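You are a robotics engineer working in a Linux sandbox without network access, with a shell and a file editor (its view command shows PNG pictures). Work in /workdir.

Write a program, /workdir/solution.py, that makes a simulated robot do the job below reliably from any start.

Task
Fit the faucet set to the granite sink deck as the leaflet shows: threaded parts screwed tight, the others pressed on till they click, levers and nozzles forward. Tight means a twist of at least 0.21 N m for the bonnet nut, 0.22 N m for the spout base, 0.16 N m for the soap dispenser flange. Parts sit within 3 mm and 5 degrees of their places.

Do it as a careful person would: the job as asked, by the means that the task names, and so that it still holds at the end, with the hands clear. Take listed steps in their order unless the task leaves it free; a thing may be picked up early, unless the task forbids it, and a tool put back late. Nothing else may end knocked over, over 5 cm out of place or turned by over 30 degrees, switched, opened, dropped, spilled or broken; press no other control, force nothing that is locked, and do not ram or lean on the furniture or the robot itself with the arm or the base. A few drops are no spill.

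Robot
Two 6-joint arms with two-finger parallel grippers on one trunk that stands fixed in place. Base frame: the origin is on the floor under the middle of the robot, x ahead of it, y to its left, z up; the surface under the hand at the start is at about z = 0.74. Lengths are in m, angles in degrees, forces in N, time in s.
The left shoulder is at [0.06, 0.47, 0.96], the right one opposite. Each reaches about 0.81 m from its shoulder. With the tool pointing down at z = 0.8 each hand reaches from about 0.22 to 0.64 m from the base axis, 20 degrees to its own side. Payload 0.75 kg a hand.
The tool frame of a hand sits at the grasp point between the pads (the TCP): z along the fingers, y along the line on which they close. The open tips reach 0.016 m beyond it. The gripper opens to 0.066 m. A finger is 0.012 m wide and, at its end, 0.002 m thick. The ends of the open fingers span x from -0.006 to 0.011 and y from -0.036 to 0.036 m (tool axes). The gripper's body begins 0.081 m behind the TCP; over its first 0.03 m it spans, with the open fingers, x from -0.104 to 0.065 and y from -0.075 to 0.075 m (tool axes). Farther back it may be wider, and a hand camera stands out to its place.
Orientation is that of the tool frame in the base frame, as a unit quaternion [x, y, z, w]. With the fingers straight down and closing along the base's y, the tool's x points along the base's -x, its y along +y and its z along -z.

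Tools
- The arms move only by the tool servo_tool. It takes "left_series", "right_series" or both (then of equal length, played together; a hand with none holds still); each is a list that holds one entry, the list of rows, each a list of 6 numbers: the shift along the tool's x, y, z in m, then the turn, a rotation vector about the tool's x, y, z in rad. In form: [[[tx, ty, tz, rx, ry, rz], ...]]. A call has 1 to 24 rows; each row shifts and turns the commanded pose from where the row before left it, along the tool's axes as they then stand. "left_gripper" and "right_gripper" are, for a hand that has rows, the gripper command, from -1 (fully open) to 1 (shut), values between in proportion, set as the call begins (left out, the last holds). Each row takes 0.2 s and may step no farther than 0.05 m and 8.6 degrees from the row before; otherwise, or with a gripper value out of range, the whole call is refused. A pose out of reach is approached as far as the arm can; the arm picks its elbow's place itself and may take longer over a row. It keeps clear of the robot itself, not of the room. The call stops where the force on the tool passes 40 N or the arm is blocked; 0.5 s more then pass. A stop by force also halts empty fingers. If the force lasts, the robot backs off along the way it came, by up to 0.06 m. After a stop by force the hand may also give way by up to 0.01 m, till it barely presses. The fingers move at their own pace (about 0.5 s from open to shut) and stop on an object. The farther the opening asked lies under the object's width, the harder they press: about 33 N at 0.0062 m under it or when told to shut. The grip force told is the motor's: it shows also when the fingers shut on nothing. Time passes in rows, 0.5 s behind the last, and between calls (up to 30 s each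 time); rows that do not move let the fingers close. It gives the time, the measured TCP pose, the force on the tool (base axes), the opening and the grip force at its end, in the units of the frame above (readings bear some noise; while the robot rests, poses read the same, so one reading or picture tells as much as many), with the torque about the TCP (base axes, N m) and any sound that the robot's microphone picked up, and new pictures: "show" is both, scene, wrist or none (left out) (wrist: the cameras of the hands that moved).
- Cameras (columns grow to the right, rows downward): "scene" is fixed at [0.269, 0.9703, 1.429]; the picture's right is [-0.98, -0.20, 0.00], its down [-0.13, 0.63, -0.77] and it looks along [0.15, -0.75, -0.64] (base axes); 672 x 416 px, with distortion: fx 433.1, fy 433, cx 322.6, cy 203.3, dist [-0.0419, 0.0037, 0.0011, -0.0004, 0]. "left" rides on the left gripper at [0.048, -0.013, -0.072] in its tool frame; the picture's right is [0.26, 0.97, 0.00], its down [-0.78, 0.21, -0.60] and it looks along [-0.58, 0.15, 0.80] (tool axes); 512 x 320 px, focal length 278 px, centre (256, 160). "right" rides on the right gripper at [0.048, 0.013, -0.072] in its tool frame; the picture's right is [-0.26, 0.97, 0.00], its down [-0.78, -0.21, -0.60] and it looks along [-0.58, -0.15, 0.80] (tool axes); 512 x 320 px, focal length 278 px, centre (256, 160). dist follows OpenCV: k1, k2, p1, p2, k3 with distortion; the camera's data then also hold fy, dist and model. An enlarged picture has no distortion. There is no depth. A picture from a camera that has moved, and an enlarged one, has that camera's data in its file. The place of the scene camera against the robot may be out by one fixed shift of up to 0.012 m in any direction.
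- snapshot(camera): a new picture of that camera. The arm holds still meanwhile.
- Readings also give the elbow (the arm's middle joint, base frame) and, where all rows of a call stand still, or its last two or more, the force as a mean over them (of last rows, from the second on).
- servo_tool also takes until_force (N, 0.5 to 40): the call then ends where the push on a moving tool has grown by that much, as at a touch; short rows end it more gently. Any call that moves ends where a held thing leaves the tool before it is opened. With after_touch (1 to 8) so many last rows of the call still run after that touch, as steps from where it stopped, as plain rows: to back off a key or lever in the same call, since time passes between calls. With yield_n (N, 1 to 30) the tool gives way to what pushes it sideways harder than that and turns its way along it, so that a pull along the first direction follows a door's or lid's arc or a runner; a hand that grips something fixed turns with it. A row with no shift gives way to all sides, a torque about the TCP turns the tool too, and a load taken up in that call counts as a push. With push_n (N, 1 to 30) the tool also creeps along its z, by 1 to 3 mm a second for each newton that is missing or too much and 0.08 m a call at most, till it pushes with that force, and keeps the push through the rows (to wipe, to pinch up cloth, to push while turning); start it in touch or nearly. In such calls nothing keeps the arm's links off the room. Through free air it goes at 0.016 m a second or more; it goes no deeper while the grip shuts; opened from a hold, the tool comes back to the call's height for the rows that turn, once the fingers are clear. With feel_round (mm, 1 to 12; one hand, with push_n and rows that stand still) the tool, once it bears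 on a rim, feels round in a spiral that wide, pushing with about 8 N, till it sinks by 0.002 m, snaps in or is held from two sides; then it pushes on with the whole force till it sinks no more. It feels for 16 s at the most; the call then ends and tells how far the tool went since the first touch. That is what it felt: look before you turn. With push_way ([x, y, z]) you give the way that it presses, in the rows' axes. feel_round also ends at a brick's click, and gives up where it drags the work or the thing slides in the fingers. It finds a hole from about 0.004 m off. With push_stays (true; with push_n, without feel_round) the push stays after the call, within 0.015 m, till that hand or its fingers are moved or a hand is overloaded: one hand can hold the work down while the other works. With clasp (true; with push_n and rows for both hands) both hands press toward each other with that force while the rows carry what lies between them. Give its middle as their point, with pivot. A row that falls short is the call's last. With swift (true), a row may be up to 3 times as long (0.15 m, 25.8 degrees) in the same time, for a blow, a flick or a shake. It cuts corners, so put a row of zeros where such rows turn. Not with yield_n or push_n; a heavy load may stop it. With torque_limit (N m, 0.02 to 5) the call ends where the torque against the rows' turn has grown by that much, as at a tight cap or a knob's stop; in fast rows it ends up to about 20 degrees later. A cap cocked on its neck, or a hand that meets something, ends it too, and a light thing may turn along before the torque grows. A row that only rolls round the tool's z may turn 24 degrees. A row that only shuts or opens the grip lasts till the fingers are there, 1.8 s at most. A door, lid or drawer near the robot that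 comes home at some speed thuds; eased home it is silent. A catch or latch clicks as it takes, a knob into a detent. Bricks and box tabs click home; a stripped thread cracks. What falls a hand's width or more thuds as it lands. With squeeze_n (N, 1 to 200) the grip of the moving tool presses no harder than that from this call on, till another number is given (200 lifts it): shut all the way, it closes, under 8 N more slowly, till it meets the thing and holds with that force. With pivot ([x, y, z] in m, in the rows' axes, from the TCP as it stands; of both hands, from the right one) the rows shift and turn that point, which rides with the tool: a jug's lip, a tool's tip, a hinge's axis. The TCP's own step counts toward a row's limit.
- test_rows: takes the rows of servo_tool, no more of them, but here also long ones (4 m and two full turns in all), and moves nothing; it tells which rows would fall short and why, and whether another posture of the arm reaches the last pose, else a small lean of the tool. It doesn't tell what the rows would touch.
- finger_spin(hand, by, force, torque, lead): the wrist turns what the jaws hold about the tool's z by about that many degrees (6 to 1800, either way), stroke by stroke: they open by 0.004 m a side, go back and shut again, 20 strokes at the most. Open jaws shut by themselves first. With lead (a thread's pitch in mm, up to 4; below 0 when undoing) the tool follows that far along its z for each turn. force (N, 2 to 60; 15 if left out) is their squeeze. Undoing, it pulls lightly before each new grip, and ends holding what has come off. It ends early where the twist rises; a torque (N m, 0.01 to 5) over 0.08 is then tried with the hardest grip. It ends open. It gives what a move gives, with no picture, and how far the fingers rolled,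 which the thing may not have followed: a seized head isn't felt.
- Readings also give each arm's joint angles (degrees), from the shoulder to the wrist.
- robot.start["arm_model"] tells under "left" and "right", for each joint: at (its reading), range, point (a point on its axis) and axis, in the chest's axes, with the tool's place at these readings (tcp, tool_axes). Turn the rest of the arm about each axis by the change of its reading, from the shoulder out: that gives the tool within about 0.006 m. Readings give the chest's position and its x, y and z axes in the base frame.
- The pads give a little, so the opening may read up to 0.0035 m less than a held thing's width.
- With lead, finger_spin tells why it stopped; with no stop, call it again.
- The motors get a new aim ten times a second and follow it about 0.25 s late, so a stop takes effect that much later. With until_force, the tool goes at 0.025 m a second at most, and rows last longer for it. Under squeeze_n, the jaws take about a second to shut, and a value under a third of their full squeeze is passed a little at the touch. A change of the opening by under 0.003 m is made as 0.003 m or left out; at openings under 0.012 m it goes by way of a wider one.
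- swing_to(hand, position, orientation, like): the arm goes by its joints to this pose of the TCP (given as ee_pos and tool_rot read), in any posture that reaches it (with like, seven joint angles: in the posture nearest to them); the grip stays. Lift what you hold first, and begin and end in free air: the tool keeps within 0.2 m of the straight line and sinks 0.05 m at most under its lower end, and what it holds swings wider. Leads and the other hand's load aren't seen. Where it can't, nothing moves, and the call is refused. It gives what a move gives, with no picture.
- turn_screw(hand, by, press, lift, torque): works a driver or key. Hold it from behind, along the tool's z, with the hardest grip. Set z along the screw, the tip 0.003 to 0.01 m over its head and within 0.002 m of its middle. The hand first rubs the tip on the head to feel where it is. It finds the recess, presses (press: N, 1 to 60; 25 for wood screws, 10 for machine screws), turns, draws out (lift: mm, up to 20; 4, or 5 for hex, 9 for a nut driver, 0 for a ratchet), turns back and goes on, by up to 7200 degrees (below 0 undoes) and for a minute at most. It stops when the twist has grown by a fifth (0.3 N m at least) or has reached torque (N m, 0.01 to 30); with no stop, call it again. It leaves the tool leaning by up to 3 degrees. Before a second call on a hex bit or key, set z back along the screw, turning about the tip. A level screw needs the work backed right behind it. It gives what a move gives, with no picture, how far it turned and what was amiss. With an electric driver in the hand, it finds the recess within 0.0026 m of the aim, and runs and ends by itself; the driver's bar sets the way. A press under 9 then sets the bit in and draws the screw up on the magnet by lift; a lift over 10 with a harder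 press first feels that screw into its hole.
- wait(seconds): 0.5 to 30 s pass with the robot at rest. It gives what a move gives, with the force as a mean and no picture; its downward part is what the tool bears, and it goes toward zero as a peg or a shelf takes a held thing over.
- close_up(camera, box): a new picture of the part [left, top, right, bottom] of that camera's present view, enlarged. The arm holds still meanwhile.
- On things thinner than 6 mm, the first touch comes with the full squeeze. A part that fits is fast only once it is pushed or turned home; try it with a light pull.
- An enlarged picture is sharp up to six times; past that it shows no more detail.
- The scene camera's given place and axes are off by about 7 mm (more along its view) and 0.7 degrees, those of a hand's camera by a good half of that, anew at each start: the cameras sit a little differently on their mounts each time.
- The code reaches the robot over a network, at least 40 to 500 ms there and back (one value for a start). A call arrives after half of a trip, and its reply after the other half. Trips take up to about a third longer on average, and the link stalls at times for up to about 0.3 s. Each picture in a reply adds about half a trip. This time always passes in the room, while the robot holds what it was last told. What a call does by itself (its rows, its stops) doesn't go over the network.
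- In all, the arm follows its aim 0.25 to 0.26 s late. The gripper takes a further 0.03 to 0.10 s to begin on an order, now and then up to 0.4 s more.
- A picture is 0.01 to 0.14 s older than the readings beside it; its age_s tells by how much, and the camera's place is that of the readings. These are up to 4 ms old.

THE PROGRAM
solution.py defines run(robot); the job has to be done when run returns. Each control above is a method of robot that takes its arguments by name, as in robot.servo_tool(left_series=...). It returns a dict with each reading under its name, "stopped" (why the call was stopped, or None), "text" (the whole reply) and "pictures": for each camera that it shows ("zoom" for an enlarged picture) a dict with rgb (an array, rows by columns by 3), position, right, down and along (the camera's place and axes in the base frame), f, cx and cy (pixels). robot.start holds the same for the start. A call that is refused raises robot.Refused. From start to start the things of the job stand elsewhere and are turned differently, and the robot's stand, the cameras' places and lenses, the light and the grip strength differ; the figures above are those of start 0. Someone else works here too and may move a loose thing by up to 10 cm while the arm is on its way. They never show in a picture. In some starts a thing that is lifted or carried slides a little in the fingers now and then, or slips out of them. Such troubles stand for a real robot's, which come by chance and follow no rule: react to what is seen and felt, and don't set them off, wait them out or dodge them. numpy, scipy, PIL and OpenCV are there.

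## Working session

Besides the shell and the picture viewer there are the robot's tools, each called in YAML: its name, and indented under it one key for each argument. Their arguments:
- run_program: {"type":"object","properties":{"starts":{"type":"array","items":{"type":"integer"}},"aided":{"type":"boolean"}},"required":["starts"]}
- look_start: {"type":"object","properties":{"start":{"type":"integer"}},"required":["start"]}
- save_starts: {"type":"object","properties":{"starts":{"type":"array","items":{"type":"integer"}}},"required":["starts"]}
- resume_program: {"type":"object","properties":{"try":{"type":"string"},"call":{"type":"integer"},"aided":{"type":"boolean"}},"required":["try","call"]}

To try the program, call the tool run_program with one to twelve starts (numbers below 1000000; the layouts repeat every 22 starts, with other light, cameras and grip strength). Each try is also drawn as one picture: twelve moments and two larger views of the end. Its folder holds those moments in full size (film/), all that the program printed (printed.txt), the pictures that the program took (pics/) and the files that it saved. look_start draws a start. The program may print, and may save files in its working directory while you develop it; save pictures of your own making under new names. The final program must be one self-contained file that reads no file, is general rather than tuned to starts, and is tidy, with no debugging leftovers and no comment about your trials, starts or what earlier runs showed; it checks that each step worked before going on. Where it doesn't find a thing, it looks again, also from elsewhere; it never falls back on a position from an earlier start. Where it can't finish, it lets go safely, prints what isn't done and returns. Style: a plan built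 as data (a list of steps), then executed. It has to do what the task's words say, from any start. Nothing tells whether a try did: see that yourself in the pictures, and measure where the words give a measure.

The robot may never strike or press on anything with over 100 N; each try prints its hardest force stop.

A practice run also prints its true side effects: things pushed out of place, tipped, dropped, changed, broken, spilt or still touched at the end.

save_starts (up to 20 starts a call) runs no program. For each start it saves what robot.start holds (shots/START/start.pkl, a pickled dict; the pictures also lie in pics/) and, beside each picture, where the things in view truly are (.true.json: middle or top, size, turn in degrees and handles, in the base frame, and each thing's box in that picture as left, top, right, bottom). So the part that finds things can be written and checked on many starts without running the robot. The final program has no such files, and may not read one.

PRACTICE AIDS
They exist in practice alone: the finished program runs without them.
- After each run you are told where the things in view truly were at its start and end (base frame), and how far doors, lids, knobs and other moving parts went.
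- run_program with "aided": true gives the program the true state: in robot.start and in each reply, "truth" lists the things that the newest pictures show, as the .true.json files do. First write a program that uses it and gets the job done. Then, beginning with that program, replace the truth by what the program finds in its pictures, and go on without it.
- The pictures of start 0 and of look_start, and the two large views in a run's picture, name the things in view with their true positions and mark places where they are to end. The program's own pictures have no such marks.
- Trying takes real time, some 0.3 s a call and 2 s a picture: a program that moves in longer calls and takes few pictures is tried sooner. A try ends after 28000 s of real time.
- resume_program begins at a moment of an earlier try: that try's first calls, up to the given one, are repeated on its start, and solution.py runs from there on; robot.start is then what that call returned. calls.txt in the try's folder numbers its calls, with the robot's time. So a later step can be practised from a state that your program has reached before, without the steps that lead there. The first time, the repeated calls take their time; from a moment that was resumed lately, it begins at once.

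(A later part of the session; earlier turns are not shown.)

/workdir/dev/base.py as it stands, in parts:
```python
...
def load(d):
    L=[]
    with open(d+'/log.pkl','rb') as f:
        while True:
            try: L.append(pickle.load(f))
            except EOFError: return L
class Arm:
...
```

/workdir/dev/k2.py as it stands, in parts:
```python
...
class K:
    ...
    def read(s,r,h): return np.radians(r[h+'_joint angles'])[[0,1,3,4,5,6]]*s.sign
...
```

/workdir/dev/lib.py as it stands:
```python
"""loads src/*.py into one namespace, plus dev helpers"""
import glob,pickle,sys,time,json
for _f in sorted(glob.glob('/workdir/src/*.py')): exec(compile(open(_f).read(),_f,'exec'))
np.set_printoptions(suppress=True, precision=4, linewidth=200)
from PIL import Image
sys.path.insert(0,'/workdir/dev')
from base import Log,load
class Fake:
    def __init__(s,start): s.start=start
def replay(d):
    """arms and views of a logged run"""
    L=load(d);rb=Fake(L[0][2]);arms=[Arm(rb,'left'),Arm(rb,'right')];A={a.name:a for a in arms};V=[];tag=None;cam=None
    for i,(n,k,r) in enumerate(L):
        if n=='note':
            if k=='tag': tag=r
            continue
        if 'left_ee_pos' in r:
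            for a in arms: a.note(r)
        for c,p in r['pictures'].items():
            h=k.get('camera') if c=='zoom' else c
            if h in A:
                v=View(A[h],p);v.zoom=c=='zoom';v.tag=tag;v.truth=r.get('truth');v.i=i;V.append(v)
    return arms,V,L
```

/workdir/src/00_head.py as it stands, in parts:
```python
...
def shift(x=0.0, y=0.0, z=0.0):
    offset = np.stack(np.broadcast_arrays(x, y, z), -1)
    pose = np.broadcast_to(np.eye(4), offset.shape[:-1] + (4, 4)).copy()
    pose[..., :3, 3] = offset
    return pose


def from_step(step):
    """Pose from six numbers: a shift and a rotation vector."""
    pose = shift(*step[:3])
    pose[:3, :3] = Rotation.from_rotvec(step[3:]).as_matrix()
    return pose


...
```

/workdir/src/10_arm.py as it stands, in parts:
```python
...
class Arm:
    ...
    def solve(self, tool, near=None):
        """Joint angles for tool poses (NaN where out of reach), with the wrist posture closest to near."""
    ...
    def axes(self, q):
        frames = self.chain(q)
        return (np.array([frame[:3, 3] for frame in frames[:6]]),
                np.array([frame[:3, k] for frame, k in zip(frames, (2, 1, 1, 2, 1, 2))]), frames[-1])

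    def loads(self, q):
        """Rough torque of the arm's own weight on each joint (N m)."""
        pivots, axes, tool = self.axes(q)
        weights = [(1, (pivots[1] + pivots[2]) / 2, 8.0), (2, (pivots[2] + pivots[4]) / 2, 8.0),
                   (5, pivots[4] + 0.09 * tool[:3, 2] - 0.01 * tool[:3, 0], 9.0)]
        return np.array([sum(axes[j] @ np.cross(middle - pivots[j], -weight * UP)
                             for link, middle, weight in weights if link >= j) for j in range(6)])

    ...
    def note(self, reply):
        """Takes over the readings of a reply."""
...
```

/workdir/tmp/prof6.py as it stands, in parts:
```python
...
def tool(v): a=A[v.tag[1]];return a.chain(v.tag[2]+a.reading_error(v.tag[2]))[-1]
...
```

```bash
cd /workdir; cut -c1-260 runs/012_start1/out.txt; ls runs/012_start1
```

```text
MOVE red cartridge right False 3.6 [504.0 -2.0 735.2] tilt [0.22 0.26 -0.94]
3 t15 r n18  at [550.4 -240.3 865.1] err [2.1 0.7 -0.7] [0.0 -0.4 -0.0] F[-7 -3 1] T[-0.10 0.19 0.06] gap 29.9 right joints allow a turn about the tool's z of: [220.0, -120.0]
   fit red cartridge score 0.63 moved [-0.1 0.2 0.0] turned [-0.0 0.2 -0.1] -> [553.4 -230.6 764.2]
5 t18 r n6  at [555.6 -229.3 821.5] err [1.8 0.9 1.5] [0.1 -0.5 -0.0] F[-8 -3 2] T[-0.08 0.20 0.07] gap 29.9 right joints allow a turn about the tool's z of: [230.0, -120.0]
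6 t20 r n4  at [551.8 -230.0 807.3] err [-2.0 0.3 -0.7] [-0.1 0.2 0.2] F[2 1 3] T[-0.13 0.21 0.08] gap 29.9 right joints allow a turn about the tool's z of: [230.0, -120.0]
7 t21 r n2  at [552.3 -230.3 807.2] err [-1.5 -0.1 -0.7] [-0.0 0.2 0.2] F[-1 -1 4] T[-0.07 0.10 0.04] gap 11.6 right joints allow a turn about the tool's z of: [230.0, -120.0]
8 t24 r n8  at [553.2 -229.7 852.4] err [-0.6 0.5 -0.6] [-0.1 0.0 0.1] F[1 -0 -5] T[0.06 -0.22 -0.05] gap 11.6 right joints allow a turn about the tool's z of: [220.0, -120.0]
   fit red cartridge score 0.65 moved [-0.8 -0.4 0.1] turned [0.5 0.1 -0.2] -> [13.5 -0.6 40.6]
hold [1.3 1.0 0.9] [-0.3 -0.6 -0.2]
10 t28 r n13  at [501.8 -1.6 795.6] err [-1.4 1.2 -2.5] [-0.0 0.0 0.3] F[-2 -2 2] T[0.10 -0.08 0.00] gap 11.6 right joints allow a turn about the tool's z of: [180.0, -160.0]
11 t30 r n6  at [502.0 -0.7 780.8] err [-1.2 2.1 1.8] [0.1 0.0 0.2] F[-0 1 2] T[-0.12 0.08 0.04] gap 11.6 right joints allow a turn about the tool's z of: [180.0, -160.0]
12 t32 r n2  at [501.8 -0.6 780.5] err [-1.4 2.3 1.5] [0.2 0.2 0.2] F[-3 -3 2] T[-0.15 0.07 -0.01] gap 30.6 right joints allow a turn about the tool's z of: [180.0, -160.0]
13 t34 r n8  at [504.1 -0.1 828.2] err [0.9 2.7 4.1] [0.4 -0.3 0.1] F[1 2 -4] T[0.18 -0.14 -0.01] gap 30.6 right joints allow a turn about the tool's z of: [180.0, -160.0]
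MOVE red cartridge left True 0.6 [623.3 231.5 803.0] tilt [0.32 -0.12 -0.94]
14 t36 r n5  at [545.7 -94.1 911.1] err [325.7 455.9 -208.9] [6.5 -17.0 44.1] F[12 9 1] T[0.17 -0.12 -0.02] gap 30.6 right joints allow a turn about the tool's z of: [180.0, -160.0]
15 t42 r n24  at [222.0 -549.5 1119.5] err [2.0 0.5 -0.5] [-0.0 0.2 -0.0] F[4 -2 3] T[-0.08 -0.22 -0.01] gap 30.6 right joints allow a turn about the tool's z of: [200.0, -140.0]
16 t44 l n3  at [294.4 544.3 1119.1] err [-202.2 537.5 282.3] [9.2 15.9 43.7] F[-5 -1 -4] T[-0.07 0.13 -0.01] gap 29.9 left joints allow a turn about the tool's z of: [150.0, -190.0]
17 t50 l n24  at [497.5 5.3 840.7] err [1.0 -1.6 3.9] [-0.3 -0.2 0.0] F[-10 10 0] T[0.11 0.11 -0.05] gap 29.9 left joints allow a turn about the tool's z of: [170.0, -170.0]
   fit red cartridge score 0.60 moved [-2.2 2.8 2.0] turned [-0.2 0.4 -0.0] -> [501.6 0.7 737.2]
19 t53 l n6  at [503.5 -1.1 795.9] err [1.4 -1.6 2.9] [-0.1 -0.3 -0.1] F[-12 11 1] T[-0.01 -0.05 0.05] gap 29.9 left joints allow a turn about the tool's z of: [170.0, -180.0]
20 t55 l n5  at [501.5 0.6 780.3] err [-0.6 0.0 -0.7] [-0.2 0.2 -0.3] F[1 -1 2] T[0.12 0.12 0.02] gap 29.9 left joints allow a turn about the tool's z of: [170.0, -180.0]
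21 t56 l n2  at [501.2 0.7 779.9] err [-0.9 0.1 -1.1] [-0.2 0.3 -0.2] F[-5 5 3] T[-0.08 -0.13 -0.02] gap 11.6 left joints allow a turn about the tool's z of: [170.0, -180.0]
22 t59 l n8  at [502.5 1.7 825.4] err [0.4 1.1 -0.6] [0.0 0.2 0.1] F[0 -0 -4] T[-0.13 -0.08 0.02] gap 11.6 left joints allow a turn about the tool's z of: [170.0, -170.0]
   fit red cartridge score 0.70 moved [-0.1 -0.0 -0.3] turned [-0.4 0.1 0.1] -> [14.6 0.2 40.2]
hold [0.4 -0.1 1.0] [0.6 -0.3 0.3]
24 t64 l n15  at [625.1 232.0 883.4] err [1.8 0.1 0.6] [0.1 -0.1 0.2] F[3 -1 2] T[0.08 0.22 -0.03] gap 11.6 left joints allow a turn about the tool's z of: [180.0, -170.0]
   fit red cartridge score 0.40 moved [0.4 0.2 0.5] turned [-0.1 0.2 0.0] -> [15.2 0.4 40.7]
   fit hot valve score 0.52 moved [-1.4 0.7 0.2] turned [-0.0 0.0 0.0] -> [621.9 232.2 802.2]
27 t67 l n4  at [620.9 232.0 868.5] err [-1.1 -0.4 -7.1] [-0.1 0.5 0.1] F[10 -4 0] T[0.11 0.16 0.00] gap 11.6 left joints allow a turn about the tool's z of: [180.0, -170.0]
28 t69 l n4  at [620.6 233.0 867.0] err [-1.4 0.6 -3.6] [0.2 0.4 0.0] F[2 -1 1] T[-0.06 0.00 0.03] gap 11.6 left joints allow a turn about the tool's z of: [180.0, -170.0]
30 t72 l n8  at [623.8 232.6 864.2] err [1.8 0.2 9.6] [-0.3 -0.7 -0.1] F[3 -2 8] T[0.19 0.30 -0.01] gap 11.6 left joints allow a turn about the tool's z of: [180.0, -170.0]
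part at [2.4 -0.0 17.6]
31 t75 l n8 {'push_n': 5, 'push_way': [0.36, 0.01, 0.93]} at [623.9 232.6 863.7] err [1.9 0.2 9.1] [-0.4 -0.7 -0.2] F[2 -1 7] T[0.21 0.30 -0.04] gap 11.6 left joints allow a turn about the tool's z of: [180.0, -170.0]
part at [2.4 -0.1 17.1]
32 t77 l n8 {'push_n': 15, 'push_way': [0.36, 0.02, 0.93]} at [627.4 230.9 858.5] err [3.5 -1.6 -5.2] [-0.5 -1.3 -0.1] F[-2 1 12] T[0.20 0.46 -0.10] gap 11.2 left joints allow a turn about the tool's z of: [180.0, -170.0]
part at [6.9 -2.1 11.9]
33 t80 l n8 {'push_n': 28, 'push_way': [0.39, 0.02, 0.92]} at [628.7 230.4 857.4] err [1.3 -0.5 -1.1] [-0.2 -0.5 -0.1] F[-13 7 28] T[0.29 0.85 -0.13] gap 11.2 left joints allow a turn about the tool's z of: [180.0, -170.0]
part at [8.6 -2.8 10.9]
34 t82 l n4  at [628.7 230.4 857.4] err [-0.0 -0.0 -0.0] [-0.1 -0.0 0.1] F[-18 8 31] T[0.23 0.82 -0.13] gap 11.2 left joints allow a turn about the tool's z of: [180.0, -170.0]
35 t83 l n1  at [628.7 230.4 857.4] err [-0.0 -0.0 -0.0] [-0.1 -0.0 0.1] F[-18 8 31] T[0.34 0.82 -0.13] gap 11.2 left joints allow a turn about the tool's z of: [180.0, -170.0]
   fit red cartridge score 0.37 moved [0.6 0.1 -2.2] turned [0.0 11.6 -0.0] -> [20.9 0.4 36.0]
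part at [2.1 -0.3 12.9]
37 t86 l n2  at [624.4 231.4 825.7] err [-4.3 0.9 -31.8] [0.7 1.8 0.0] F[-1 1 8] T[0.10 0.15 -0.01] gap 30.3 left joints allow a turn about the tool's z of: [180.0, -170.0]
38 t88 l n8  at [625.3 231.2 870.2] err [-3.4 0.8 -32.3] [0.7 2.0 -0.0] F[-2 0 -4] T[-0.03 -0.17 0.01] gap 30.3 left joints allow a turn about the tool's z of: [180.0, -170.0]
40 t90 l n1  at [625.9 231.0 871.5] err [-2.8 0.6 -31.0] [0.6 1.8 -0.0] F[-1 0 -4] T[-0.04 -0.16 0.04] gap 30.3 left joints allow a turn about the tool's z of: [180.0, -170.0]
   fit red cartridge score 0.42 moved [-1.2 0.5 1.1] turned [0.6 2.6 0.0] -> [621.5 232.8 817.5]
MOVE blue cartridge right False 4.1 [462.0 -20.0 735.2] tilt [0.12 0.32 -0.94]
43 t99 l n22  at [219.8 551.3 1120.7] err [-0.2 1.3 0.7] [0.0 0.0 -0.2] F[4 2 4] T[0.11 -0.16 0.02] gap 30.3 left joints allow a turn about the tool's z of: [150.0, -200.0]
44 t103 r n19  at [541.6 -282.8 868.8] err [-0.2 0.1 2.7] [0.1 -0.2 -0.1] F[-7 -3 1] T[-0.09 0.23 -0.06] gap 30.6 right joints allow a turn about the tool's z of: [120.0, -230.0]
   fit blue cartridge score 0.65 moved [0.0 0.6 -0.0] turned [0.0 0.2 -0.0] -> [552.6 -286.3 764.5]
46 t106 r n6  at [553.6 -284.3 822.4] err [0.4 2.1 2.2] [-0.0 -0.3 -0.2] F[-7 -3 2] T[-0.06 0.16 -0.08] gap 30.6 right joints allow a turn about the tool's z of: [110.0, -230.0]
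47 t108 r n5  at [553.6 -286.8 808.8] err [0.5 -0.4 0.6] [0.0 0.0 0.2] F[1 1 3] T[-0.10 0.22 -0.11] gap 30.6 right joints allow a turn about the tool's z of: [110.0, -230.0]
48 t110 r n2  at [553.5 -287.3 808.0] err [0.4 -0.9 -0.2] [0.1 0.0 0.1] F[2 1 4] T[-0.18 0.20 -0.11] gap 11.6 right joints allow a turn about the tool's z of: [110.0, -230.0]
49 t113 r n8  at [554.4 -287.4 852.1] err [1.2 -0.9 -1.1] [-0.1 0.2 -0.0] F[-0 -0 -5] T[0.11 -0.18 0.09] gap 11.6 right joints allow a turn about the tool's z of: [120.0, -230.0]
   fit blue cartridge score 0.67 moved [-1.2 -0.3 -0.3] turned [-0.2 0.3 0.1] -> [15.0 -0.2 41.0]
hold [0.2 -0.3 0.1] [0.3 0.2 -0.2]
51 t118 r n17  at [461.2 -18.1 800.9] err [-0.4 1.8 2.0] [-0.1 -0.2 0.2] F[2 1 2] T[-0.16 0.13 0.05] gap 11.6 right joints allow a turn about the tool's z of: [200.0, -140.0]
52 t120 r n6  at [460.2 -17.8 779.8] err [-1.4 2.2 -0.1] [0.3 0.0 0.1] F[1 1 3] T[-0.10 0.14 0.01] gap 11.6 right joints allow a turn about the tool's z of: [210.0, -140.0]
53 t122 r n2  at [460.2 -17.8 779.9] err [-1.4 2.2 0.0] [0.3 -0.0 0.2] F[1 1 1] T[-0.17 0.08 0.02] gap 30.3 right joints allow a turn about the tool's z of: [200.0, -140.0]
54 t125 r n8  at [461.9 -17.7 824.9] err [0.2 2.3 0.1] [0.4 0.0 0.0] F[-1 0 -5] T[0.16 -0.12 -0.05] gap 30.3 right joints allow a turn about the tool's z of: [200.0, -140.0]
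MOVE blue cartridge left True 1.3 [620.0 71.5 803.4] tilt [0.41 -0.49 -0.77]
55 t126 r n3  at [480.5 -47.4 871.8] err [260.5 502.6 -248.2] [11.2 -17.6 66.7] F[9 8 -2] T[0.17 -0.11 -0.04] gap 30.3 right joints allow a turn about the tool's z of: [200.0, -140.0]
56 t132 r n24  at [222.6 -549.2 1120.7] err [2.6 0.8 0.7] [-0.0 -0.2 -0.4] F[4 -2 3] T[-0.12 -0.21 0.00] gap 30.3 right joints allow a turn about the tool's z of: [200.0, -140.0]
57 t134 l n6  at [340.5 541.1 1098.7] err [-95.6 556.6 268.4] [11.2 36.4 17.5] F[-6 -1 -5] T[-0.06 0.20 0.00] gap 30.3 left joints allow a turn about the tool's z of: [170.0, -170.0]
58 t140 l n24  at [433.3 -16.7 832.4] err [-2.8 -1.3 2.1] [-0.0 -0.1 -0.0] F[-5 9 2] T[0.14 0.03 0.15] gap 30.3 left joints allow a turn about the tool's z of: [250.0, -90.0]
   fit blue cartridge score 0.57 moved [-3.8 2.2 2.5] turned [-0.2 0.1 -0.2] -> [458.2 -17.9 737.7]
60 t143 l n6  at [454.3 -18.5 793.1] err [-0.2 -1.5 0.1] [-0.0 0.2 0.1] F[-6 10 3] T[0.07 0.07 0.11] gap 30.3 left joints allow a turn about the tool's z of: [250.0, -90.0]
61 t145 l n5  at [456.5 -20.5 786.6] err [2.0 -3.4 5.7] [-1.0 -0.5 -0.2] F[1 -3 2] T[0.13 0.07 0.11] gap 30.3 left joints allow a turn about the tool's z of: [260.0, -90.0]
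62 t147 l n2  at [456.8 -20.3 786.4] err [2.3 -3.2 5.5] [-0.9 -0.5 -0.3] F[1 -3 4] T[0.11 0.07 0.13] gap 11.2 left joints allow a turn about the tool's z of: [260.0, -90.0]
63 t149 l n8  at [454.7 -14.1 825.4] err [0.2 2.9 -0.6] [0.3 0.0 -0.2] F[1 -2 -4] T[-0.12 -0.03 -0.14] gap 11.2 left joints allow a turn about the tool's z of: [250.0, -90.0]
   fit blue cartridge score 0.60 moved [-0.1 0.7 -1.3] turned [-3.9 -0.1 3.3] -> [30.7 3.2 36.5]
hold [3.8 3.2 -4.5] [-0.5 -6.0 0.2]
65 t154 l n14  at [622.6 74.0 888.1] err [1.5 1.1 -0.1] [0.1 -0.3 0.1] F[3 -2 2] T[0.14 0.16 -0.08] gap 11.2 left joints allow a turn about the tool's z of: [140.0, -200.0]
   fit blue cartridge score 0.58 moved [0.5 0.3 0.9] turned [-0.3 0.2 0.3] -> [31.3 3.7 37.3]
   fit cold valve score 0.54 moved [-0.6 -0.5 0.1] turned [-0.0 0.0 -0.0] -> [619.4 71.0 802.5]
68 t157 l n4  at [620.7 72.9 881.6] err [0.3 0.2 0.3] [0.0 0.1 -0.0] F[3 -2 3] T[0.11 0.13 -0.08] gap 11.2 left joints allow a turn about the tool's z of: [140.0, -200.0]
69 t159 l n4  at [620.5 72.6 877.8] err [0.1 -0.0 1.4] [-0.1 -0.1 -0.0] F[3 -1 2] T[0.09 0.10 -0.07] gap 11.2 left joints allow a turn about the tool's z of: [140.0, -200.0]
71 t162 l n8  at [622.4 71.1 870.5] err [2.0 -1.5 10.1] [-0.8 -0.6 0.2] F[-2 2 8] T[0.09 0.25 -0.11] gap 11.2 left joints allow a turn about the tool's z of: [140.0, -200.0]
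part at [2.6 -2.1 18.1]
72 t165 l n8 {'push_n': 5, 'push_way': [0.66, 0.11, 0.74]} at [622.9 71.1 870.3] err [2.5 -1.5 9.9] [-0.8 -0.7 0.4] F[2 -1 8] T[-0.13 -0.09 0.03] gap 11.2 left joints allow a turn about the tool's z of: [140.0, -200.0]
part at [3.2 -2.3 17.9]
73 t168 l n8 {'push_n': 15, 'push_way': [0.66, 0.11, 0.74]} at [626.5 68.4 866.1] err [3.7 -2.7 -4.2] [-1.0 -1.2 0.1] F[3 -1 11] T[0.14 0.20 -0.10] gap 11.6 left joints allow a turn about the tool's z of: [140.0, -210.0]
part at [7.9 -5.8 13.8]
74 t170 l n8 {'push_n': 28, 'push_way': [0.68, 0.11, 0.72]} at [629.8 62.7 862.4] err [3.3 -5.7 -3.7] [-1.6 -1.9 -0.1] F[-3 4 20] T[0.12 0.18 -0.10] gap 11.6 left joints allow a turn about the tool's z of: [140.0, -210.0]
part at [12.7 -12.9 10.3]
75 t172 l n4  at [630.5 61.8 861.4] err [0.7 -0.9 -1.0] [-0.2 -0.2 0.2] F[0 -1 20] T[0.06 0.01 -0.06] gap 11.6 left joints allow a turn about the tool's z of: [140.0, -210.0]
76 t173 l n1  at [630.6 61.6 861.4] err [0.8 -1.0 -1.1] [-0.2 -0.3 0.2] F[1 -1 20] T[0.04 -0.01 -0.07] gap 11.6 left joints allow a turn about the tool's z of: [140.0, -210.0]
   fit blue cartridge score 0.09 moved [5.2 0.8 -0.4] turned [-1.4 2.9 1.6] -> [37.5 5.6 35.9]
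part at [11.5 -9.0 5.6]
78 t176 l n2  at [622.3 66.8 822.6] err [-7.5 4.1 -39.9] [2.3 2.7 -0.7] F[1 -0 12] T[0.09 -0.02 0.02] gap 29.9 left joints allow a turn about the tool's z of: [140.0, -210.0]
79 t178 l n8  at [621.1 65.5 856.2] err [-8.7 2.9 -51.3] [2.9 4.1 -0.7] F[-1 0 -4] T[-0.11 -0.11 0.10] gap 30.3 left joints allow a turn about the tool's z of: [140.0, -200.0]
81 t180 l n1  at [621.3 65.1 857.2] err [-8.5 2.4 -50.3] [2.9 4.0 -0.8] F[1 -1 -4] T[-0.11 -0.09 0.05] gap 30.3 left joints allow a turn about the tool's z of: [140.0, -200.0]
   fit blue cartridge score 0.12 moved [-2.5 -2.9 0.4] turned [-0.3 -0.5 0.0] -> [628.6 59.0 809.6]
calls.txt
film
film.png
log.pkl
out.txt
pics
printed.txt
sheet00.jpg
sheet01.jpg
solution.py
```

View /workdir/runs/012_start1/sheet00.jpg

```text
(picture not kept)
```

```bash
cd /workdir; cat > dev/joints.py <<'EOF'
from lib import *
def records(d):
    """per call: arm, q_cmd, q_read, last movement, tau"""
    L=load(d);rb=Fake(L[0][2]);A={n:Arm(rb,n) for n in('left','right')};cmd={n:None for n in A};R=[];i=0
    for n,k,r in L[1:]:
        if n=='note': continue
        i+=1
        if n=='swing_to':
            h=k['hand'];T=shift(*k['position']);T[:3,:3]=Rotation.from_quat(k['orientation']).as_matrix();cmd[h]=T;hs=[h];rows=[]
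        elif n=='servo_tool':
            hs=[h for h in A if h+'_series' in k]
            for h in hs:
                rows=k[h+'_series'][0]
                if cmd[h] is not None:
                    for row in rows: cmd[h]=cmd[h]@from_step(np.array(row))
                if r['stopped'] or 'push_n' in k or 'out of reach' in r['text']: cmd[h]=None
        else: continue
        for h in hs:
            a=A[h];before=a.read.copy();a.note(r);piv,ax,tool=a.axes(a.read)
            J=np.vstack([np.cross(ax,tool[:3,3]-piv).T,ax.T]);tau=-J.T@np.r_[a.force,a.torque]
            qc=a.solve(cmd[h],a.read) if cmd[h] is not None else np.full(6,np.nan)
            R.append(dict(i=i,h=h,qc=qc,q=a.read.copy(),dq=a.read-before,tau=tau,load=a.loads(a.read),n=len(rows),t=r['time_s'],rows=rows))
    return R
EOF
cat > tmp/j1.py <<'EOF'
import sys; sys.path.insert(0,'/workdir/dev')
from joints import *
R=records('runs/012_start1')
for r in R:
    if r['i']<31: print(r['i'],r['h'][0],'lead',np.round((r['qc']-r['q'])/DEG,2),'dq',np.round(r['dq']/DEG,1),'tau',np.round(r['tau'],2))
for d in('012_start1','010_start1','006_start2','007_start3'):
  R=[r for r in records('runs/'+d) if np.isfinite(r['qc']).all()]
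  for h in('left','right'):
    Rs=[r for r in R if r['h']==h]
    if len(Rs)<10: continue
    o=[]
    for j in range(6):
        X=np.array([[r['qc'][j]-r['q'][j],r['load'][j],1] for r in Rs]);y=np.array([r['tau'][j] for r in Rs]);c=np.linalg.lstsq(X,y,rcond=None)[0]
        o.append(f'K {c[0]:.0f} g {c[1]:.2f} c {c[2]:.2f} res {np.std(y-X@c):.2f}')
    print(d,h,len(Rs),' | '.join(o))
EOF
python3 tmp/j1.py
```

```text
1 l lead [ 0.24 -0.9   0.1  -0.13  0.06  0.08] dq [ 78.8 -49.9  27.6  -3.   18.4  76.8] tau [ 0.14  0.02  1.84  0.19  1.1  -0.01]
2 r lead [-0.27 -1.2   0.19  0.22  0.07 -0.44] dq [-87.3 -47.3  36.7   0.1  10.1 -88.2] tau [-0.07 -0.1   1.73 -0.04  1.29 -0.01]
3 r lead [ 0.12 -0.64 -0.66  0.26  0.02 -0.19] dq [ 46.6  65.2 -26.5  17.2 -53.  -25. ] tau [-0.41 -0.55 -2.45  0.18 -1.71  0.01]
5 r lead [ 0.08 -0.37 -0.72  0.32 -0.07 -0.31] dq [ 1.   5.5 -0.9  0.9 -4.7 -0.6] tau [-0.17 -0.4  -2.45  0.22 -1.72  0.02]
6 r lead [ 0.   -0.3  -0.12  0.27 -0.22 -0.17] dq [ 0.   1.2  0.8  0.6 -1.1 -0.9] tau [ 0.1   1.54  1.34 -0.06  0.3   0.03]
7 r lead [ 0.07 -0.3  -0.13  0.19 -0.12 -0.07] dq [-0.1  0.   0.   0.1 -0.1 -0.1] tau [ 0.15  1.82  0.74 -0.02 -0.12  0.02]
8 r lead [-0.02 -2.68 -0.81  0.25  0.28  0.07] dq [ 0.1 -4.2 -2.  -1.9  5.7  2.7] tau [ 0.24 -2.27 -1.11  0.23  0.15  0.01]
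10 r lead [-0.   -0.79 -0.06  0.05 -0.21 -0.08] dq [ 24.7  22.8 -32.1 -14.    3.4  44.5] tau [ 0.08  0.72 -0.12  0.01 -0.37  0.  ]
11 r lead [-0.14 -0.74  0.27 -0.06 -0.52  0.01] dq [ 0.   1.5  0.   0.2 -1.6 -0.1] tau [-0.45  1.45  0.75 -0.09  0.04  0.04]
12 r lead [-0.11 -0.79  0.29 -0.28 -0.52  0.11] dq [-0.   0.  -0.   0.2 -0.  -0.1] tau [-0.25  0.56 -0.45 -0.01 -0.74  0.  ]
13 r lead [-0.05 -3.35 -0.18 -0.19 -0.07  0.29] dq [-0.1 -3.7 -1.9 -0.4  5.1  0.5] tau [-0.33 -2.16 -0.77 -0.09  0.32 -0.01]
14 r lead [-0.12 -3.71  1.52  0.03 -0.63 -0.02] dq [ -8.8 -11.4   5.1  -0.6   9.   -2.6] tau [ 0.08  1.23  3.62 -0.1   3.06 -0.03]
15 r lead [-0.7  -1.2   0.08  0.04  0.22 -0.74] dq [-63.1 -77.5  58.   -2.2  37.3 -18.2] tau [-0.05 -0.    1.64 -0.09  1.16 -0.01]
16 l lead [-0.15 -0.37 -0.46 -0.02 -0.43 -0.09] dq [-8.5 10.2 -6.9 -0.4 -5.4 -2.7] tau [-0.04 -0.4  -2.23 -0.11 -1.26  0.  ]
17 l lead [-0.11 -0.49 -0.38 -0.16 -0.67 -0.08] dq [-64.2  75.1 -51.5  -1.2 -41.6 -19.6] tau [ 0.43 -1.49 -3.54  0.01 -2.78 -0.03]
19 l lead [ 0.06 -0.7  -0.18 -0.27 -0.74  0.18] dq [ 0.1  6.2 -3.4 -0.5 -2.6  0.5] tau [ 0.59 -1.82 -3.75  0.04 -2.82  0.03]
20 l lead [-0.03 -0.6   0.24  0.28 -0.48 -0.37] dq [ 0.1  0.9  1.3 -0.7 -1.8  0.6] tau [-0.04  1.56  1.08  0.05  0.31  0.03]
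21 l lead [-0.05 -0.63  0.22  0.38 -0.49 -0.37] dq [ 0.   0.   0.  -0.1  0.   0. ] tau [ 0.29  0.89 -0.7   0.01 -0.95 -0.04]
22 l lead [-0.08 -3.24 -0.4   0.03 -0.33 -0.3 ] dq [ 0.  -3.6 -1.8  0.6  5.5 -0.7] tau [-0.02 -2.73 -1.41 -0.03 -0.11  0.02]
24 l lead [ 0.12 -0.78  0.58 -0.07 -0.67  0.03] dq [ 23.1 -12.7  13.1   2.7  -0.9  -7.8] tau [ 0.03  1.51  1.45  0.03  0.53 -0.01]
27 l lead [ 0.14 -2.49  0.08  0.07 -0.13  0.21] dq [-0.   0.1  2.7 -0.5 -2.6  0.2] tau [-0.12  0.87  2.73 -0.02  1.84 -0.01]
28 l lead [ 0.13 -1.31 -0.09  0.04 -0.25  0.18] dq [ 0.  -0.   0.3  0.2 -0.2  0.1] tau [0.03 0.51 0.75 0.09 0.45 0.05]
30 l lead [ 0.02 -0.45  0.13  0.17 -0.46 -0.16] dq [ 0.1  0.1  0.7 -0.1 -2.1  0.3] tau [ 0.05  4.71  3.48  0.02  0.96 -0.02]
012_start1 left 23 K -55 g 0.00 c 0.03 res 0.38 | K 81 g 0.19 c 0.22 res 1.59 | K 199 g -1.11 c 5.28 res 1.62 | K 2 g 0.11 c 0.07 res 0.16 | K 162 g 3.06 c -0.27 res 0.97 | K -1 g -0.78 c -0.00 res 0.03
012_start1 right 23 K -1 g 0.00 c -0.05 res 0.23 | K 42 g 0.08 c 0.48 res 1.16 | K 173 g -2.33 c 9.21 res 0.70 | K 1 g -0.35 c -0.04 res 0.12 | K 10 g 0.14 c 0.14 res 1.16 | K -1 g 6.63 c -0.00 res 0.02
010_start1 left 127 K -7 g 0.00 c -0.02 res 0.51 | K -4 g -0.16 c 0.56 res 0.74 | K 110 g -1.25 c 4.66 res 2.05 | K -6 g -0.03 c 0.00 res 0.18 | K 11 g 2.10 c -0.60 res 1.58 | K 1 g -0.58 c -0.00 res 0.03
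010_start1 right 119 K 7 g 0.00 c 0.08 res 0.49 | K -5 g -0.15 c 0.50 res 0.56 | K 139 g -0.70 c 4.30 res 1.46 | K -0 g -0.13 c -0.03 res 0.16 | K -59 g -0.84 c 0.19 res 1.45 | K 0 g -0.02 c -0.00 res 0.02
007_start3 left 73 K 23 g 0.00 c -0.01 res 0.34 | K -9 g -0.11 c 0.05 res 0.66 | K 193 g -0.10 c 1.81 res 1.43 | K 17 g 0.08 c 0.04 res 0.17 | K 23 g -0.26 c 0.10 res 1.31 | K 3 g 1.39 c 0.01 res 0.03
007_start3 right 73 K 20 g 0.00 c -0.14 res 0.35 | K 17 g -0.13 c 0.51 res 0.54 | K 197 g -0.23 c 1.89 res 0.92 | K 7 g -0.11 c -0.00 res 0.24 | K 16 g -1.44 c 0.32 res 0.86 | K 0 g 1.77 c 0.00 res 0.03
```

```bash
cd /workdir; cat > tmp/j2.py <<'EOF'
import sys; sys.path.insert(0,'/workdir/dev')
from joints import *
L=load('runs/012_start1');print(L[31][2]['text'][:1500] if L[31][0]!='note' else '')
arm=Arm(Fake(L[0][2]),'left')
R=[r for r in records('runs/012_start1')+records('runs/010_start1')+records('runs/011_start1') if np.isfinite(r['qc']).all() and r['h']=='left']
def jac(q):
    piv,ax,tool=arm.axes(q);return np.vstack([np.cross(ax,tool[:3,3]-piv).T,ax.T])
W=np.array([-np.linalg.solve(jac(r['q']).T,r['tau']) for r in R])
for name,lam,wt in[('pos',0,0)]+[('6d',l,w) for l in(.003,.01,.03,.1) for w in(.1,.3,1,3)]:
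    X=[]
    for r in R:
        J=jac(r['q'])
        if name=='pos': M=np.linalg.pinv(J[:3].T)
        else:
            S=np.diag([1,1,1,wt,wt,wt]);Js=S@J;M=(S@np.linalg.solve(Js@Js.T+lam**2*np.eye(6),Js))[:3]
        X.append(np.hstack([-M*(r['qc']-r['q']),-(M*r['load'])[:,[1,2,3,4]]]))
    X=np.vstack(X);y=W[:,:3].ravel();c=np.linalg.lstsq(X,y,rcond=None)[0];print(name,lam,wt,c.round(1),np.std(y-X@c).round(2),np.std(y).round(2))
EOF
python3 tmp/j2.py
```

```text
time_s: 74.6
left_ee_pos: [0.63, 0.2271, 0.8738]
left_tool_rot: [0.142, 0.967, -0.071, 0.197]
left_wrist_force: [1.4, 0.1, 7.6]
left_mean force: [1.62, -0.93, 7.21]
left_torque: [0.21, 0.3, -0.04]
left_finger_gap: 0.0116
left_grip_force: 33.2
left_joint angles: [22.3, 43.4, 0.0, 62.3, 3.2, 50.3, 3.9]
left_elbow: [0.2909, 0.3749, 1.137]
right_ee_pos: [0.2171, -0.549, 1.1204]
right_tool_rot: [-0.01, 1.0, 0.001, -0.001]
right_wrist_force: [2.3, -1.3, 0.9]
right_mean force: [1.68, -0.59, 0.44]
right_torque: [0.01, -0.05, -0.01]
right_finger_gap: 0.0306
right_grip_force: 0.2
right_joint angles: [-26.8, -33.0, 0.0, 108.3, 0.1, 105.0, -27.9]
right_elbow: [-0.041, -0.419, 1.244]
left joints allow a turn about the tool's z of: [180.0, -170.0]
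chest position: [-0.0002, -0.0, 0.9602]
chest axes: [[1.0, 0.0, 0.0002], [0.0, 1.0, 0.0], [-0.0002, 0.0, 1.0]]
pos 0 0 [-20.9  62.8 236.9  29.7 223.9   0.    0.2   0.    3.2   2.5] 3.76 5.06
6d 0.003 0.1 [  3.5  74.3  13.7   9.5 -81.4  10.3   0.2  -0.1  -2.6  -2.4] 3.19 5.06
6d 0.003 0.3 [  3.6  74.   13.6   9.5 -81.5  10.1   0.2  -0.1  -2.6  -2.4] 3.19 5.06
6d 0.003 1 [  3.6  74.   13.6   9.5 -81.5  10.    0.2  -0.1  -2.6  -2.4] 3.19 5.06
6d 0.003 3 [  3.6  74.   13.6   9.5 -81.5  10.    0.2  -0.1  -2.6  -2.4] 3.19 5.06
6d 0.01 0.1 [  3.1  78.5  15.1   9.4 -79.3  12.4   0.2  -0.1  -3.   -2.5] 3.2 5.06
6d 0.01 0.3 [  3.9  75.3  14.3   9.8 -81.3  10.1   0.2  -0.1  -2.7  -2.4] 3.19 5.06
6d 0.01 1 [  4.   74.9  14.2   9.8 -81.5   9.8   0.2  -0.1  -2.6  -2.4] 3.19 5.06
6d 0.01 3 [  4.   74.8  14.2   9.8 -81.5   9.8   0.2  -0.1  -2.6  -2.4] 3.19 5.06
6d 0.03 0.1 [ -2.9  96.5  24.    4.3 -37.3  29.6   0.2  -0.1  -4.7  -2.5] 3.38 5.06
6d 0.03 0.3 [  4.6  84.2  19.4   9.3 -77.1  11.7   0.2  -0.1  -3.1  -2.5] 3.21 5.06
6d 0.03 1 [  5.8  81.7  19.   10.8 -79.8   9.1   0.2  -0.1  -2.8  -2.4] 3.19 5.06
6d 0.03 3 [  6.   81.4  19.   10.9 -80.    8.8   0.2  -0.1  -2.8  -2.4] 3.19 5.06
6d 0.1 0.1 [-57.3 100.6 160.1  29.2 201.2 120.9   0.2  -0.    1.6   0.8] 3.73 5.06
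6d 0.1 0.3 [ -2.8 116.1  63.8 -21.8  -5.9  32.8   0.3  -0.1  -5.   -2.2] 3.56 5.06
6d 0.1 1 [  6.9 114.1  56.6 -20.7 -49.   15.3   0.3  -0.1  -4.1  -2.3] 3.44 5.06
6d 0.1 3 [  7.5 113.6  56.2 -18.9 -52.   14.    0.3  -0.1  -3.8  -2.3] 3.42 5.06
```

```bash
cd /workdir; cat runs/009_start2/solution.py | head -40; cat runs/008_start2/solution.py | head -30; cat > tmp/j3.py <<'EOF'
import sys; sys.path.insert(0,'/workdir/dev')
from joints import *
R=records('runs/009_start2')
print(len(R))
for r in R[:70]:
    print(r['i'],r['t'],r['n'],'lead',np.round((r['qc']-r['q'])/DEG,2),'dq',np.round(r['dq']/DEG,2))
EOF
python3 tmp/j3.py
```

```text
import sys; sys.path.insert(0,'/workdir/dev')
from k2 import *
def run(robot):
    robot=Log(robot); out=open('out.txt','w')
    robot.swing_to(hand='right',position=[0.3,-0.5,1.1],orientation=[0,1,0,0])
    h='left';k=K(h)
    def rd(r): return k.ik(np.array(r[h+'_ee_pos']),Rot.from_quat(r[h+'_tool_rot']).as_matrix())
    def rep(tag,r):
        q=rd(r);print(tag,r['time_s'],((np.array(r[h+'_ee_pos'])-p)*1e3).round(1),np.degrees(q-qt).round(2),np.degrees(k.read(r,h)-qt).round(1),r[h+'_wrist_force'],file=out);return q
    p=np.array([.45,.05,.93]);R=ori(-50,20);qt=k.ik(p,R)
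    rep('swing',robot.swing_to(hand=h,position=list(p),orientation=list(Rot.from_matrix(R).as_quat())))
    def rows(ds): return [[[*map(float,R.T@d),0,0,0] for d in ds]]
    Z=np.zeros(3);U=np.array([0,0,1.])
    for i in range(8): rep('zero',robot.servo_tool(left_series=rows([Z]*2)))
    for i in range(6): rep('cycle',robot.servo_tool(left_series=rows([U*.02,U*.02,Z,Z]+[-U*.005]*6+[-U*.002]*5+[Z]*2)))
    for i in range(5): rep('zero',robot.servo_tool(left_series=rows([Z]*2)))
    for i in range(4): rep('wait',robot.wait(seconds=2))
    for i in range(2): rep('wait',robot.wait(seconds=10))
    for i in range(4): rep('snap',robot.servo_tool(left_series=rows([Z]),show='wrist'))
    for i in range(16): rep('down1',robot.servo_tool(left_series=rows([-U*.002])))
import sys; sys.path.insert(0,'/workdir/dev')
from k2 import *
def run(robot):
    robot=Log(robot); out=open('out.txt','w')
    robot.swing_to(hand='right',position=[0.3,-0.5,1.1],orientation=[0,1,0,0])
    h='left';k=K(h)
    def rd(r): return k.ik(np.array(r[h+'_ee_pos']),Rot.from_quat(r[h+'_tool_rot']).as_matrix())
    def play(qs,rest=2):
        P=[k.fk(q)[:2] for q in qs]
        rows=[np.r_[a[1].T@(b[0]-a[0]),Rot.from_matrix(a[1].T@b[1]).as_rotvec()].tolist() for a,b in zip(P,P[1:])]+[[0.]*6]*rest
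        return robot.servo_tool(left_series=[rows])
    def rep(tag,r,qt,qc):
        q=rd(r);print(tag,'err mm',((k.fk(q)[0]-k.fk(qt)[0])*1e3).round(1),'q err',np.degrees(q-qt).round(2),'lag',np.degrees(qc-q).round(2),r[h+'_wrist_force'],file=out);return q
    for p,R in(([.5,-.05,.93],ori(-50,40)),([.4,.2,.88],ori(-30,5))):
        p=np.array(p);qt=k.ik(p,R);r=robot.swing_to(hand=h,position=list(p+[0,0,.04]),orientation=list(Rot.from_matrix(R).as_quat()))
        qc=k.ik(p+[0,0,.04],R);play(list(np.linspace(qc,qt,4)));qc=qt.copy()
        up=k.ik(p+[0,0,.02],R)-qt;back=np.sign(up)*np.maximum(np.abs(up),np.radians([.8,2,1.2,1,1,1]));back[0]=np.radians(.8)
        print('up',np.degrees(up),file=out)
        for n in (3,10):
          for i in range(5):
            q=rd(r) if i else qt
            qn=qc+(qt-q)
            r=play([qc,(qc+qn+back)/2,qn+back,qn+back,qn+back]+[qn+back*(1-t)**2 for t in np.linspace(0,1,n+1)[1:]]);qc=qn;rep(f'reapproach {n}',r,qt,qc)
        r=robot.wait(seconds=2);rep('wait',r,qt,qc)
        r=robot.wait(seconds=5);rep('wait',r,qt,qc)
        for d in([.002,0,0],[0,-.002,0],[-.001,.001,0]):
          q2=k.ik(p+d,R)
          for i in range(6):
            qn=qc+(q2-rd(r));r=play([qc,(qc+qn)/2,qn]);qc=qn;rep(f'integ {d}',r,q2,qc)
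        for i in range(5):
41
1 1.4 0 lead [-0.29 -1.2  -0.07 -0.09  0.54 -0.2 ] dq [-28.06 -15.84   2.29  -0.08  13.82 -28.  ]
2 3.4 0 lead [ 0.2  -0.42  0.23 -0.12 -0.38  0.48] dq [ 15.52   1.31  27.05  -1.23 -48.6   65.7 ]
3 4.6 2 lead [ 0.18 -0.44 -0.01 -0.12 -0.24  0.48] dq [ 0.02  0.01  0.23  0.   -0.14  0.  ]
4 5.8 2 lead [ 0.2  -0.46 -0.06 -0.22 -0.19  0.48] dq [-0.02  0.02  0.05  0.09 -0.04  0.  ]
5 7.0 2 lead [ 0.18 -0.44 -0.1  -0.22 -0.23  0.48] dq [ 0.02 -0.02  0.04  0.01  0.03  0.  ]
6 8.2 2 lead [ 0.17 -0.46 -0.13 -0.22 -0.25  0.48] dq [0.01 0.02 0.03 0.   0.02 0.  ]
7 9.4 2 lead [ 0.16 -0.49 -0.17 -0.23 -0.19  0.48] dq [ 0.01  0.03  0.05  0.   -0.05  0.  ]
8 10.7 2 lead [ 0.15 -0.52 -0.17 -0.23 -0.21  0.48] dq [ 0.01  0.03 -0.01  0.    0.02  0.  ]
9 12.0 2 lead [ 0.16 -0.52 -0.22 -0.23 -0.15  0.48] dq [-0.01 -0.    0.05 -0.   -0.06  0.  ]
10 13.2 2 lead [ 0.15 -0.54 -0.23 -0.23 -0.16  0.38] dq [0.01 0.02 0.01 0.   0.   0.1 ]
11 17.4 17 lead [ 0.1  -0.56 -0.17 -0.22 -0.1   0.38] dq [ 0.06  0.02 -0.06 -0.01 -0.05  0.  ]
12 21.5 17 lead [-0.05 -0.59 -0.08 -0.23 -0.09  0.28] dq [ 0.14  0.03 -0.1   0.01 -0.01  0.1 ]
13 25.7 17 lead [-0.03 -0.58  0.   -0.22 -0.21  0.28] dq [-0.02 -0.   -0.08 -0.01  0.12  0.  ]
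14 29.9 17 lead [-0.02 -0.56 -0.2  -0.22 -0.13  0.28] dq [-0.01 -0.03  0.21 -0.   -0.09  0.  ]
15 34.0 17 lead [ 0.07 -0.58 -0.32 -0.23 -0.04  0.28] dq [-0.09  0.02  0.12  0.   -0.09  0.  ]
16 38.2 17 lead [ 0.07 -0.59 -0.16 -0.22 -0.08  0.38] dq [-0.    0.01 -0.17 -0.    0.05 -0.1 ]
17 39.4 2 lead [ 0.08 -0.61 -0.19 -0.22 -0.1   0.38] dq [-0.01  0.02  0.03 -0.    0.02  0.  ]
18 40.7 2 lead [ 0.06 -0.6  -0.28 -0.23 -0.03  0.38] dq [ 0.02 -0.01  0.09  0.01 -0.07  0.  ]
19 41.9 2 lead [ 0.06 -0.63 -0.3  -0.23 -0.04  0.38] dq [-0.    0.03  0.02  0.    0.01  0.  ]
20 43.1 2 lead [ 0.08 -0.67 -0.3  -0.22 -0.02  0.38] dq [-0.03  0.04  0.   -0.01 -0.01  0.  ]
21 44.2 2 lead [ 0.08 -0.69 -0.32 -0.22 -0.03  0.38] dq [0.01 0.02 0.01 0.   0.   0.  ]
28 77.8 1 lead [ 0.08 -0.98 -0.41 -0.22  0.08  0.28] dq [-0.    0.3   0.09 -0.   -0.1   0.1 ]
29 79.0 1 lead [ 0.08 -0.99 -0.41 -0.22  0.08  0.28] dq [-0.    0.01  0.    0.   -0.    0.  ]
30 80.1 1 lead [ 0.08 -1.   -0.41 -0.22  0.08  0.28] dq [-0.    0.01  0.    0.   -0.    0.  ]
31 81.2 1 lead [ 0.08 -1.   -0.41 -0.22  0.08  0.28] dq [0. 0. 0. 0. 0. 0.]
32 82.3 1 lead [ 0.07 -0.89 -0.24 -0.23 -0.11  0.29] dq [ 0.01 -0.02  0.06  0.   -0.13  0.  ]
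33 83.3 1 lead [ 0.07 -0.77 -0.04 -0.23 -0.17  0.3 ] dq [ 0.   -0.02  0.03  0.   -0.27  0.  ]
34 84.3 1 lead [ 0.08 -0.74  0.11 -0.23 -0.08  0.31] dq [-0.01  0.06  0.07 -0.   -0.41  0.  ]
35 85.2 1 lead [ 0.07 -0.63 -0.17 -0.24  0.1   0.32] dq [ 0.02 -0.    0.5   0.   -0.5   0.  ]
36 86.3 1 lead [ 0.1  -0.56 -0.28 -0.24 -0.02  0.33] dq [-0.03  0.03  0.32 -0.01 -0.2   0.  ]
37 87.4 1 lead [ 0.07 -0.47 -0.13 -0.25 -0.    0.34] dq [ 0.03  0.01  0.06  0.01 -0.33  0.  ]
38 88.3 1 lead [ 0.08 -0.41 -0.12 -0.26 -0.25  0.34] dq [-0.01  0.04  0.21 -0.   -0.07  0.  ]
39 89.3 1 lead [ 0.1  -0.34 -0.13 -0.26 -0.05  0.35] dq [-0.02  0.04  0.21 -0.01 -0.51  0.  ]
40 90.3 1 lead [ 0.09 -0.27 -0.27 -0.26  0.01  0.36] dq [ 0.01  0.04  0.35  0.   -0.38  0.  ]
41 91.3 1 lead [ 0.08 -0.19 -0.35 -0.27  0.03  0.37] dq [ 0.    0.04  0.28  0.   -0.33  0.  ]
42 92.3 1 lead [ 0.06 -0.25 -0.42 -0.28  0.1   0.38] dq [ 0.02  0.17  0.27  0.   -0.38  0.  ]
43 93.4 1 lead [ 0.08 -0.18 -0.55 -0.28  0.19  0.39] dq [-0.02  0.05  0.32 -0.   -0.4   0.  ]
44 94.4 1 lead [ 0.06 -0.13 -0.45 -0.29  0.08  0.4 ] dq [ 0.02  0.07  0.08  0.01 -0.2   0.  ]
45 95.3 1 lead [ 0.08 -0.15 -0.51 -0.29  0.15  0.41] dq [-0.01  0.14  0.25 -0.   -0.38  0.  ]
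46 96.3 1 lead [ 0.05 -0.13 -0.39 -0.31 -0.03  0.42] dq [ 0.03  0.1   0.07  0.01 -0.12  0.  ]
47 97.2 1 lead [ 0.06 -0.04 -0.58 -0.31  0.03  0.43] dq [-0.01  0.03  0.36 -0.   -0.36  0.  ]
```

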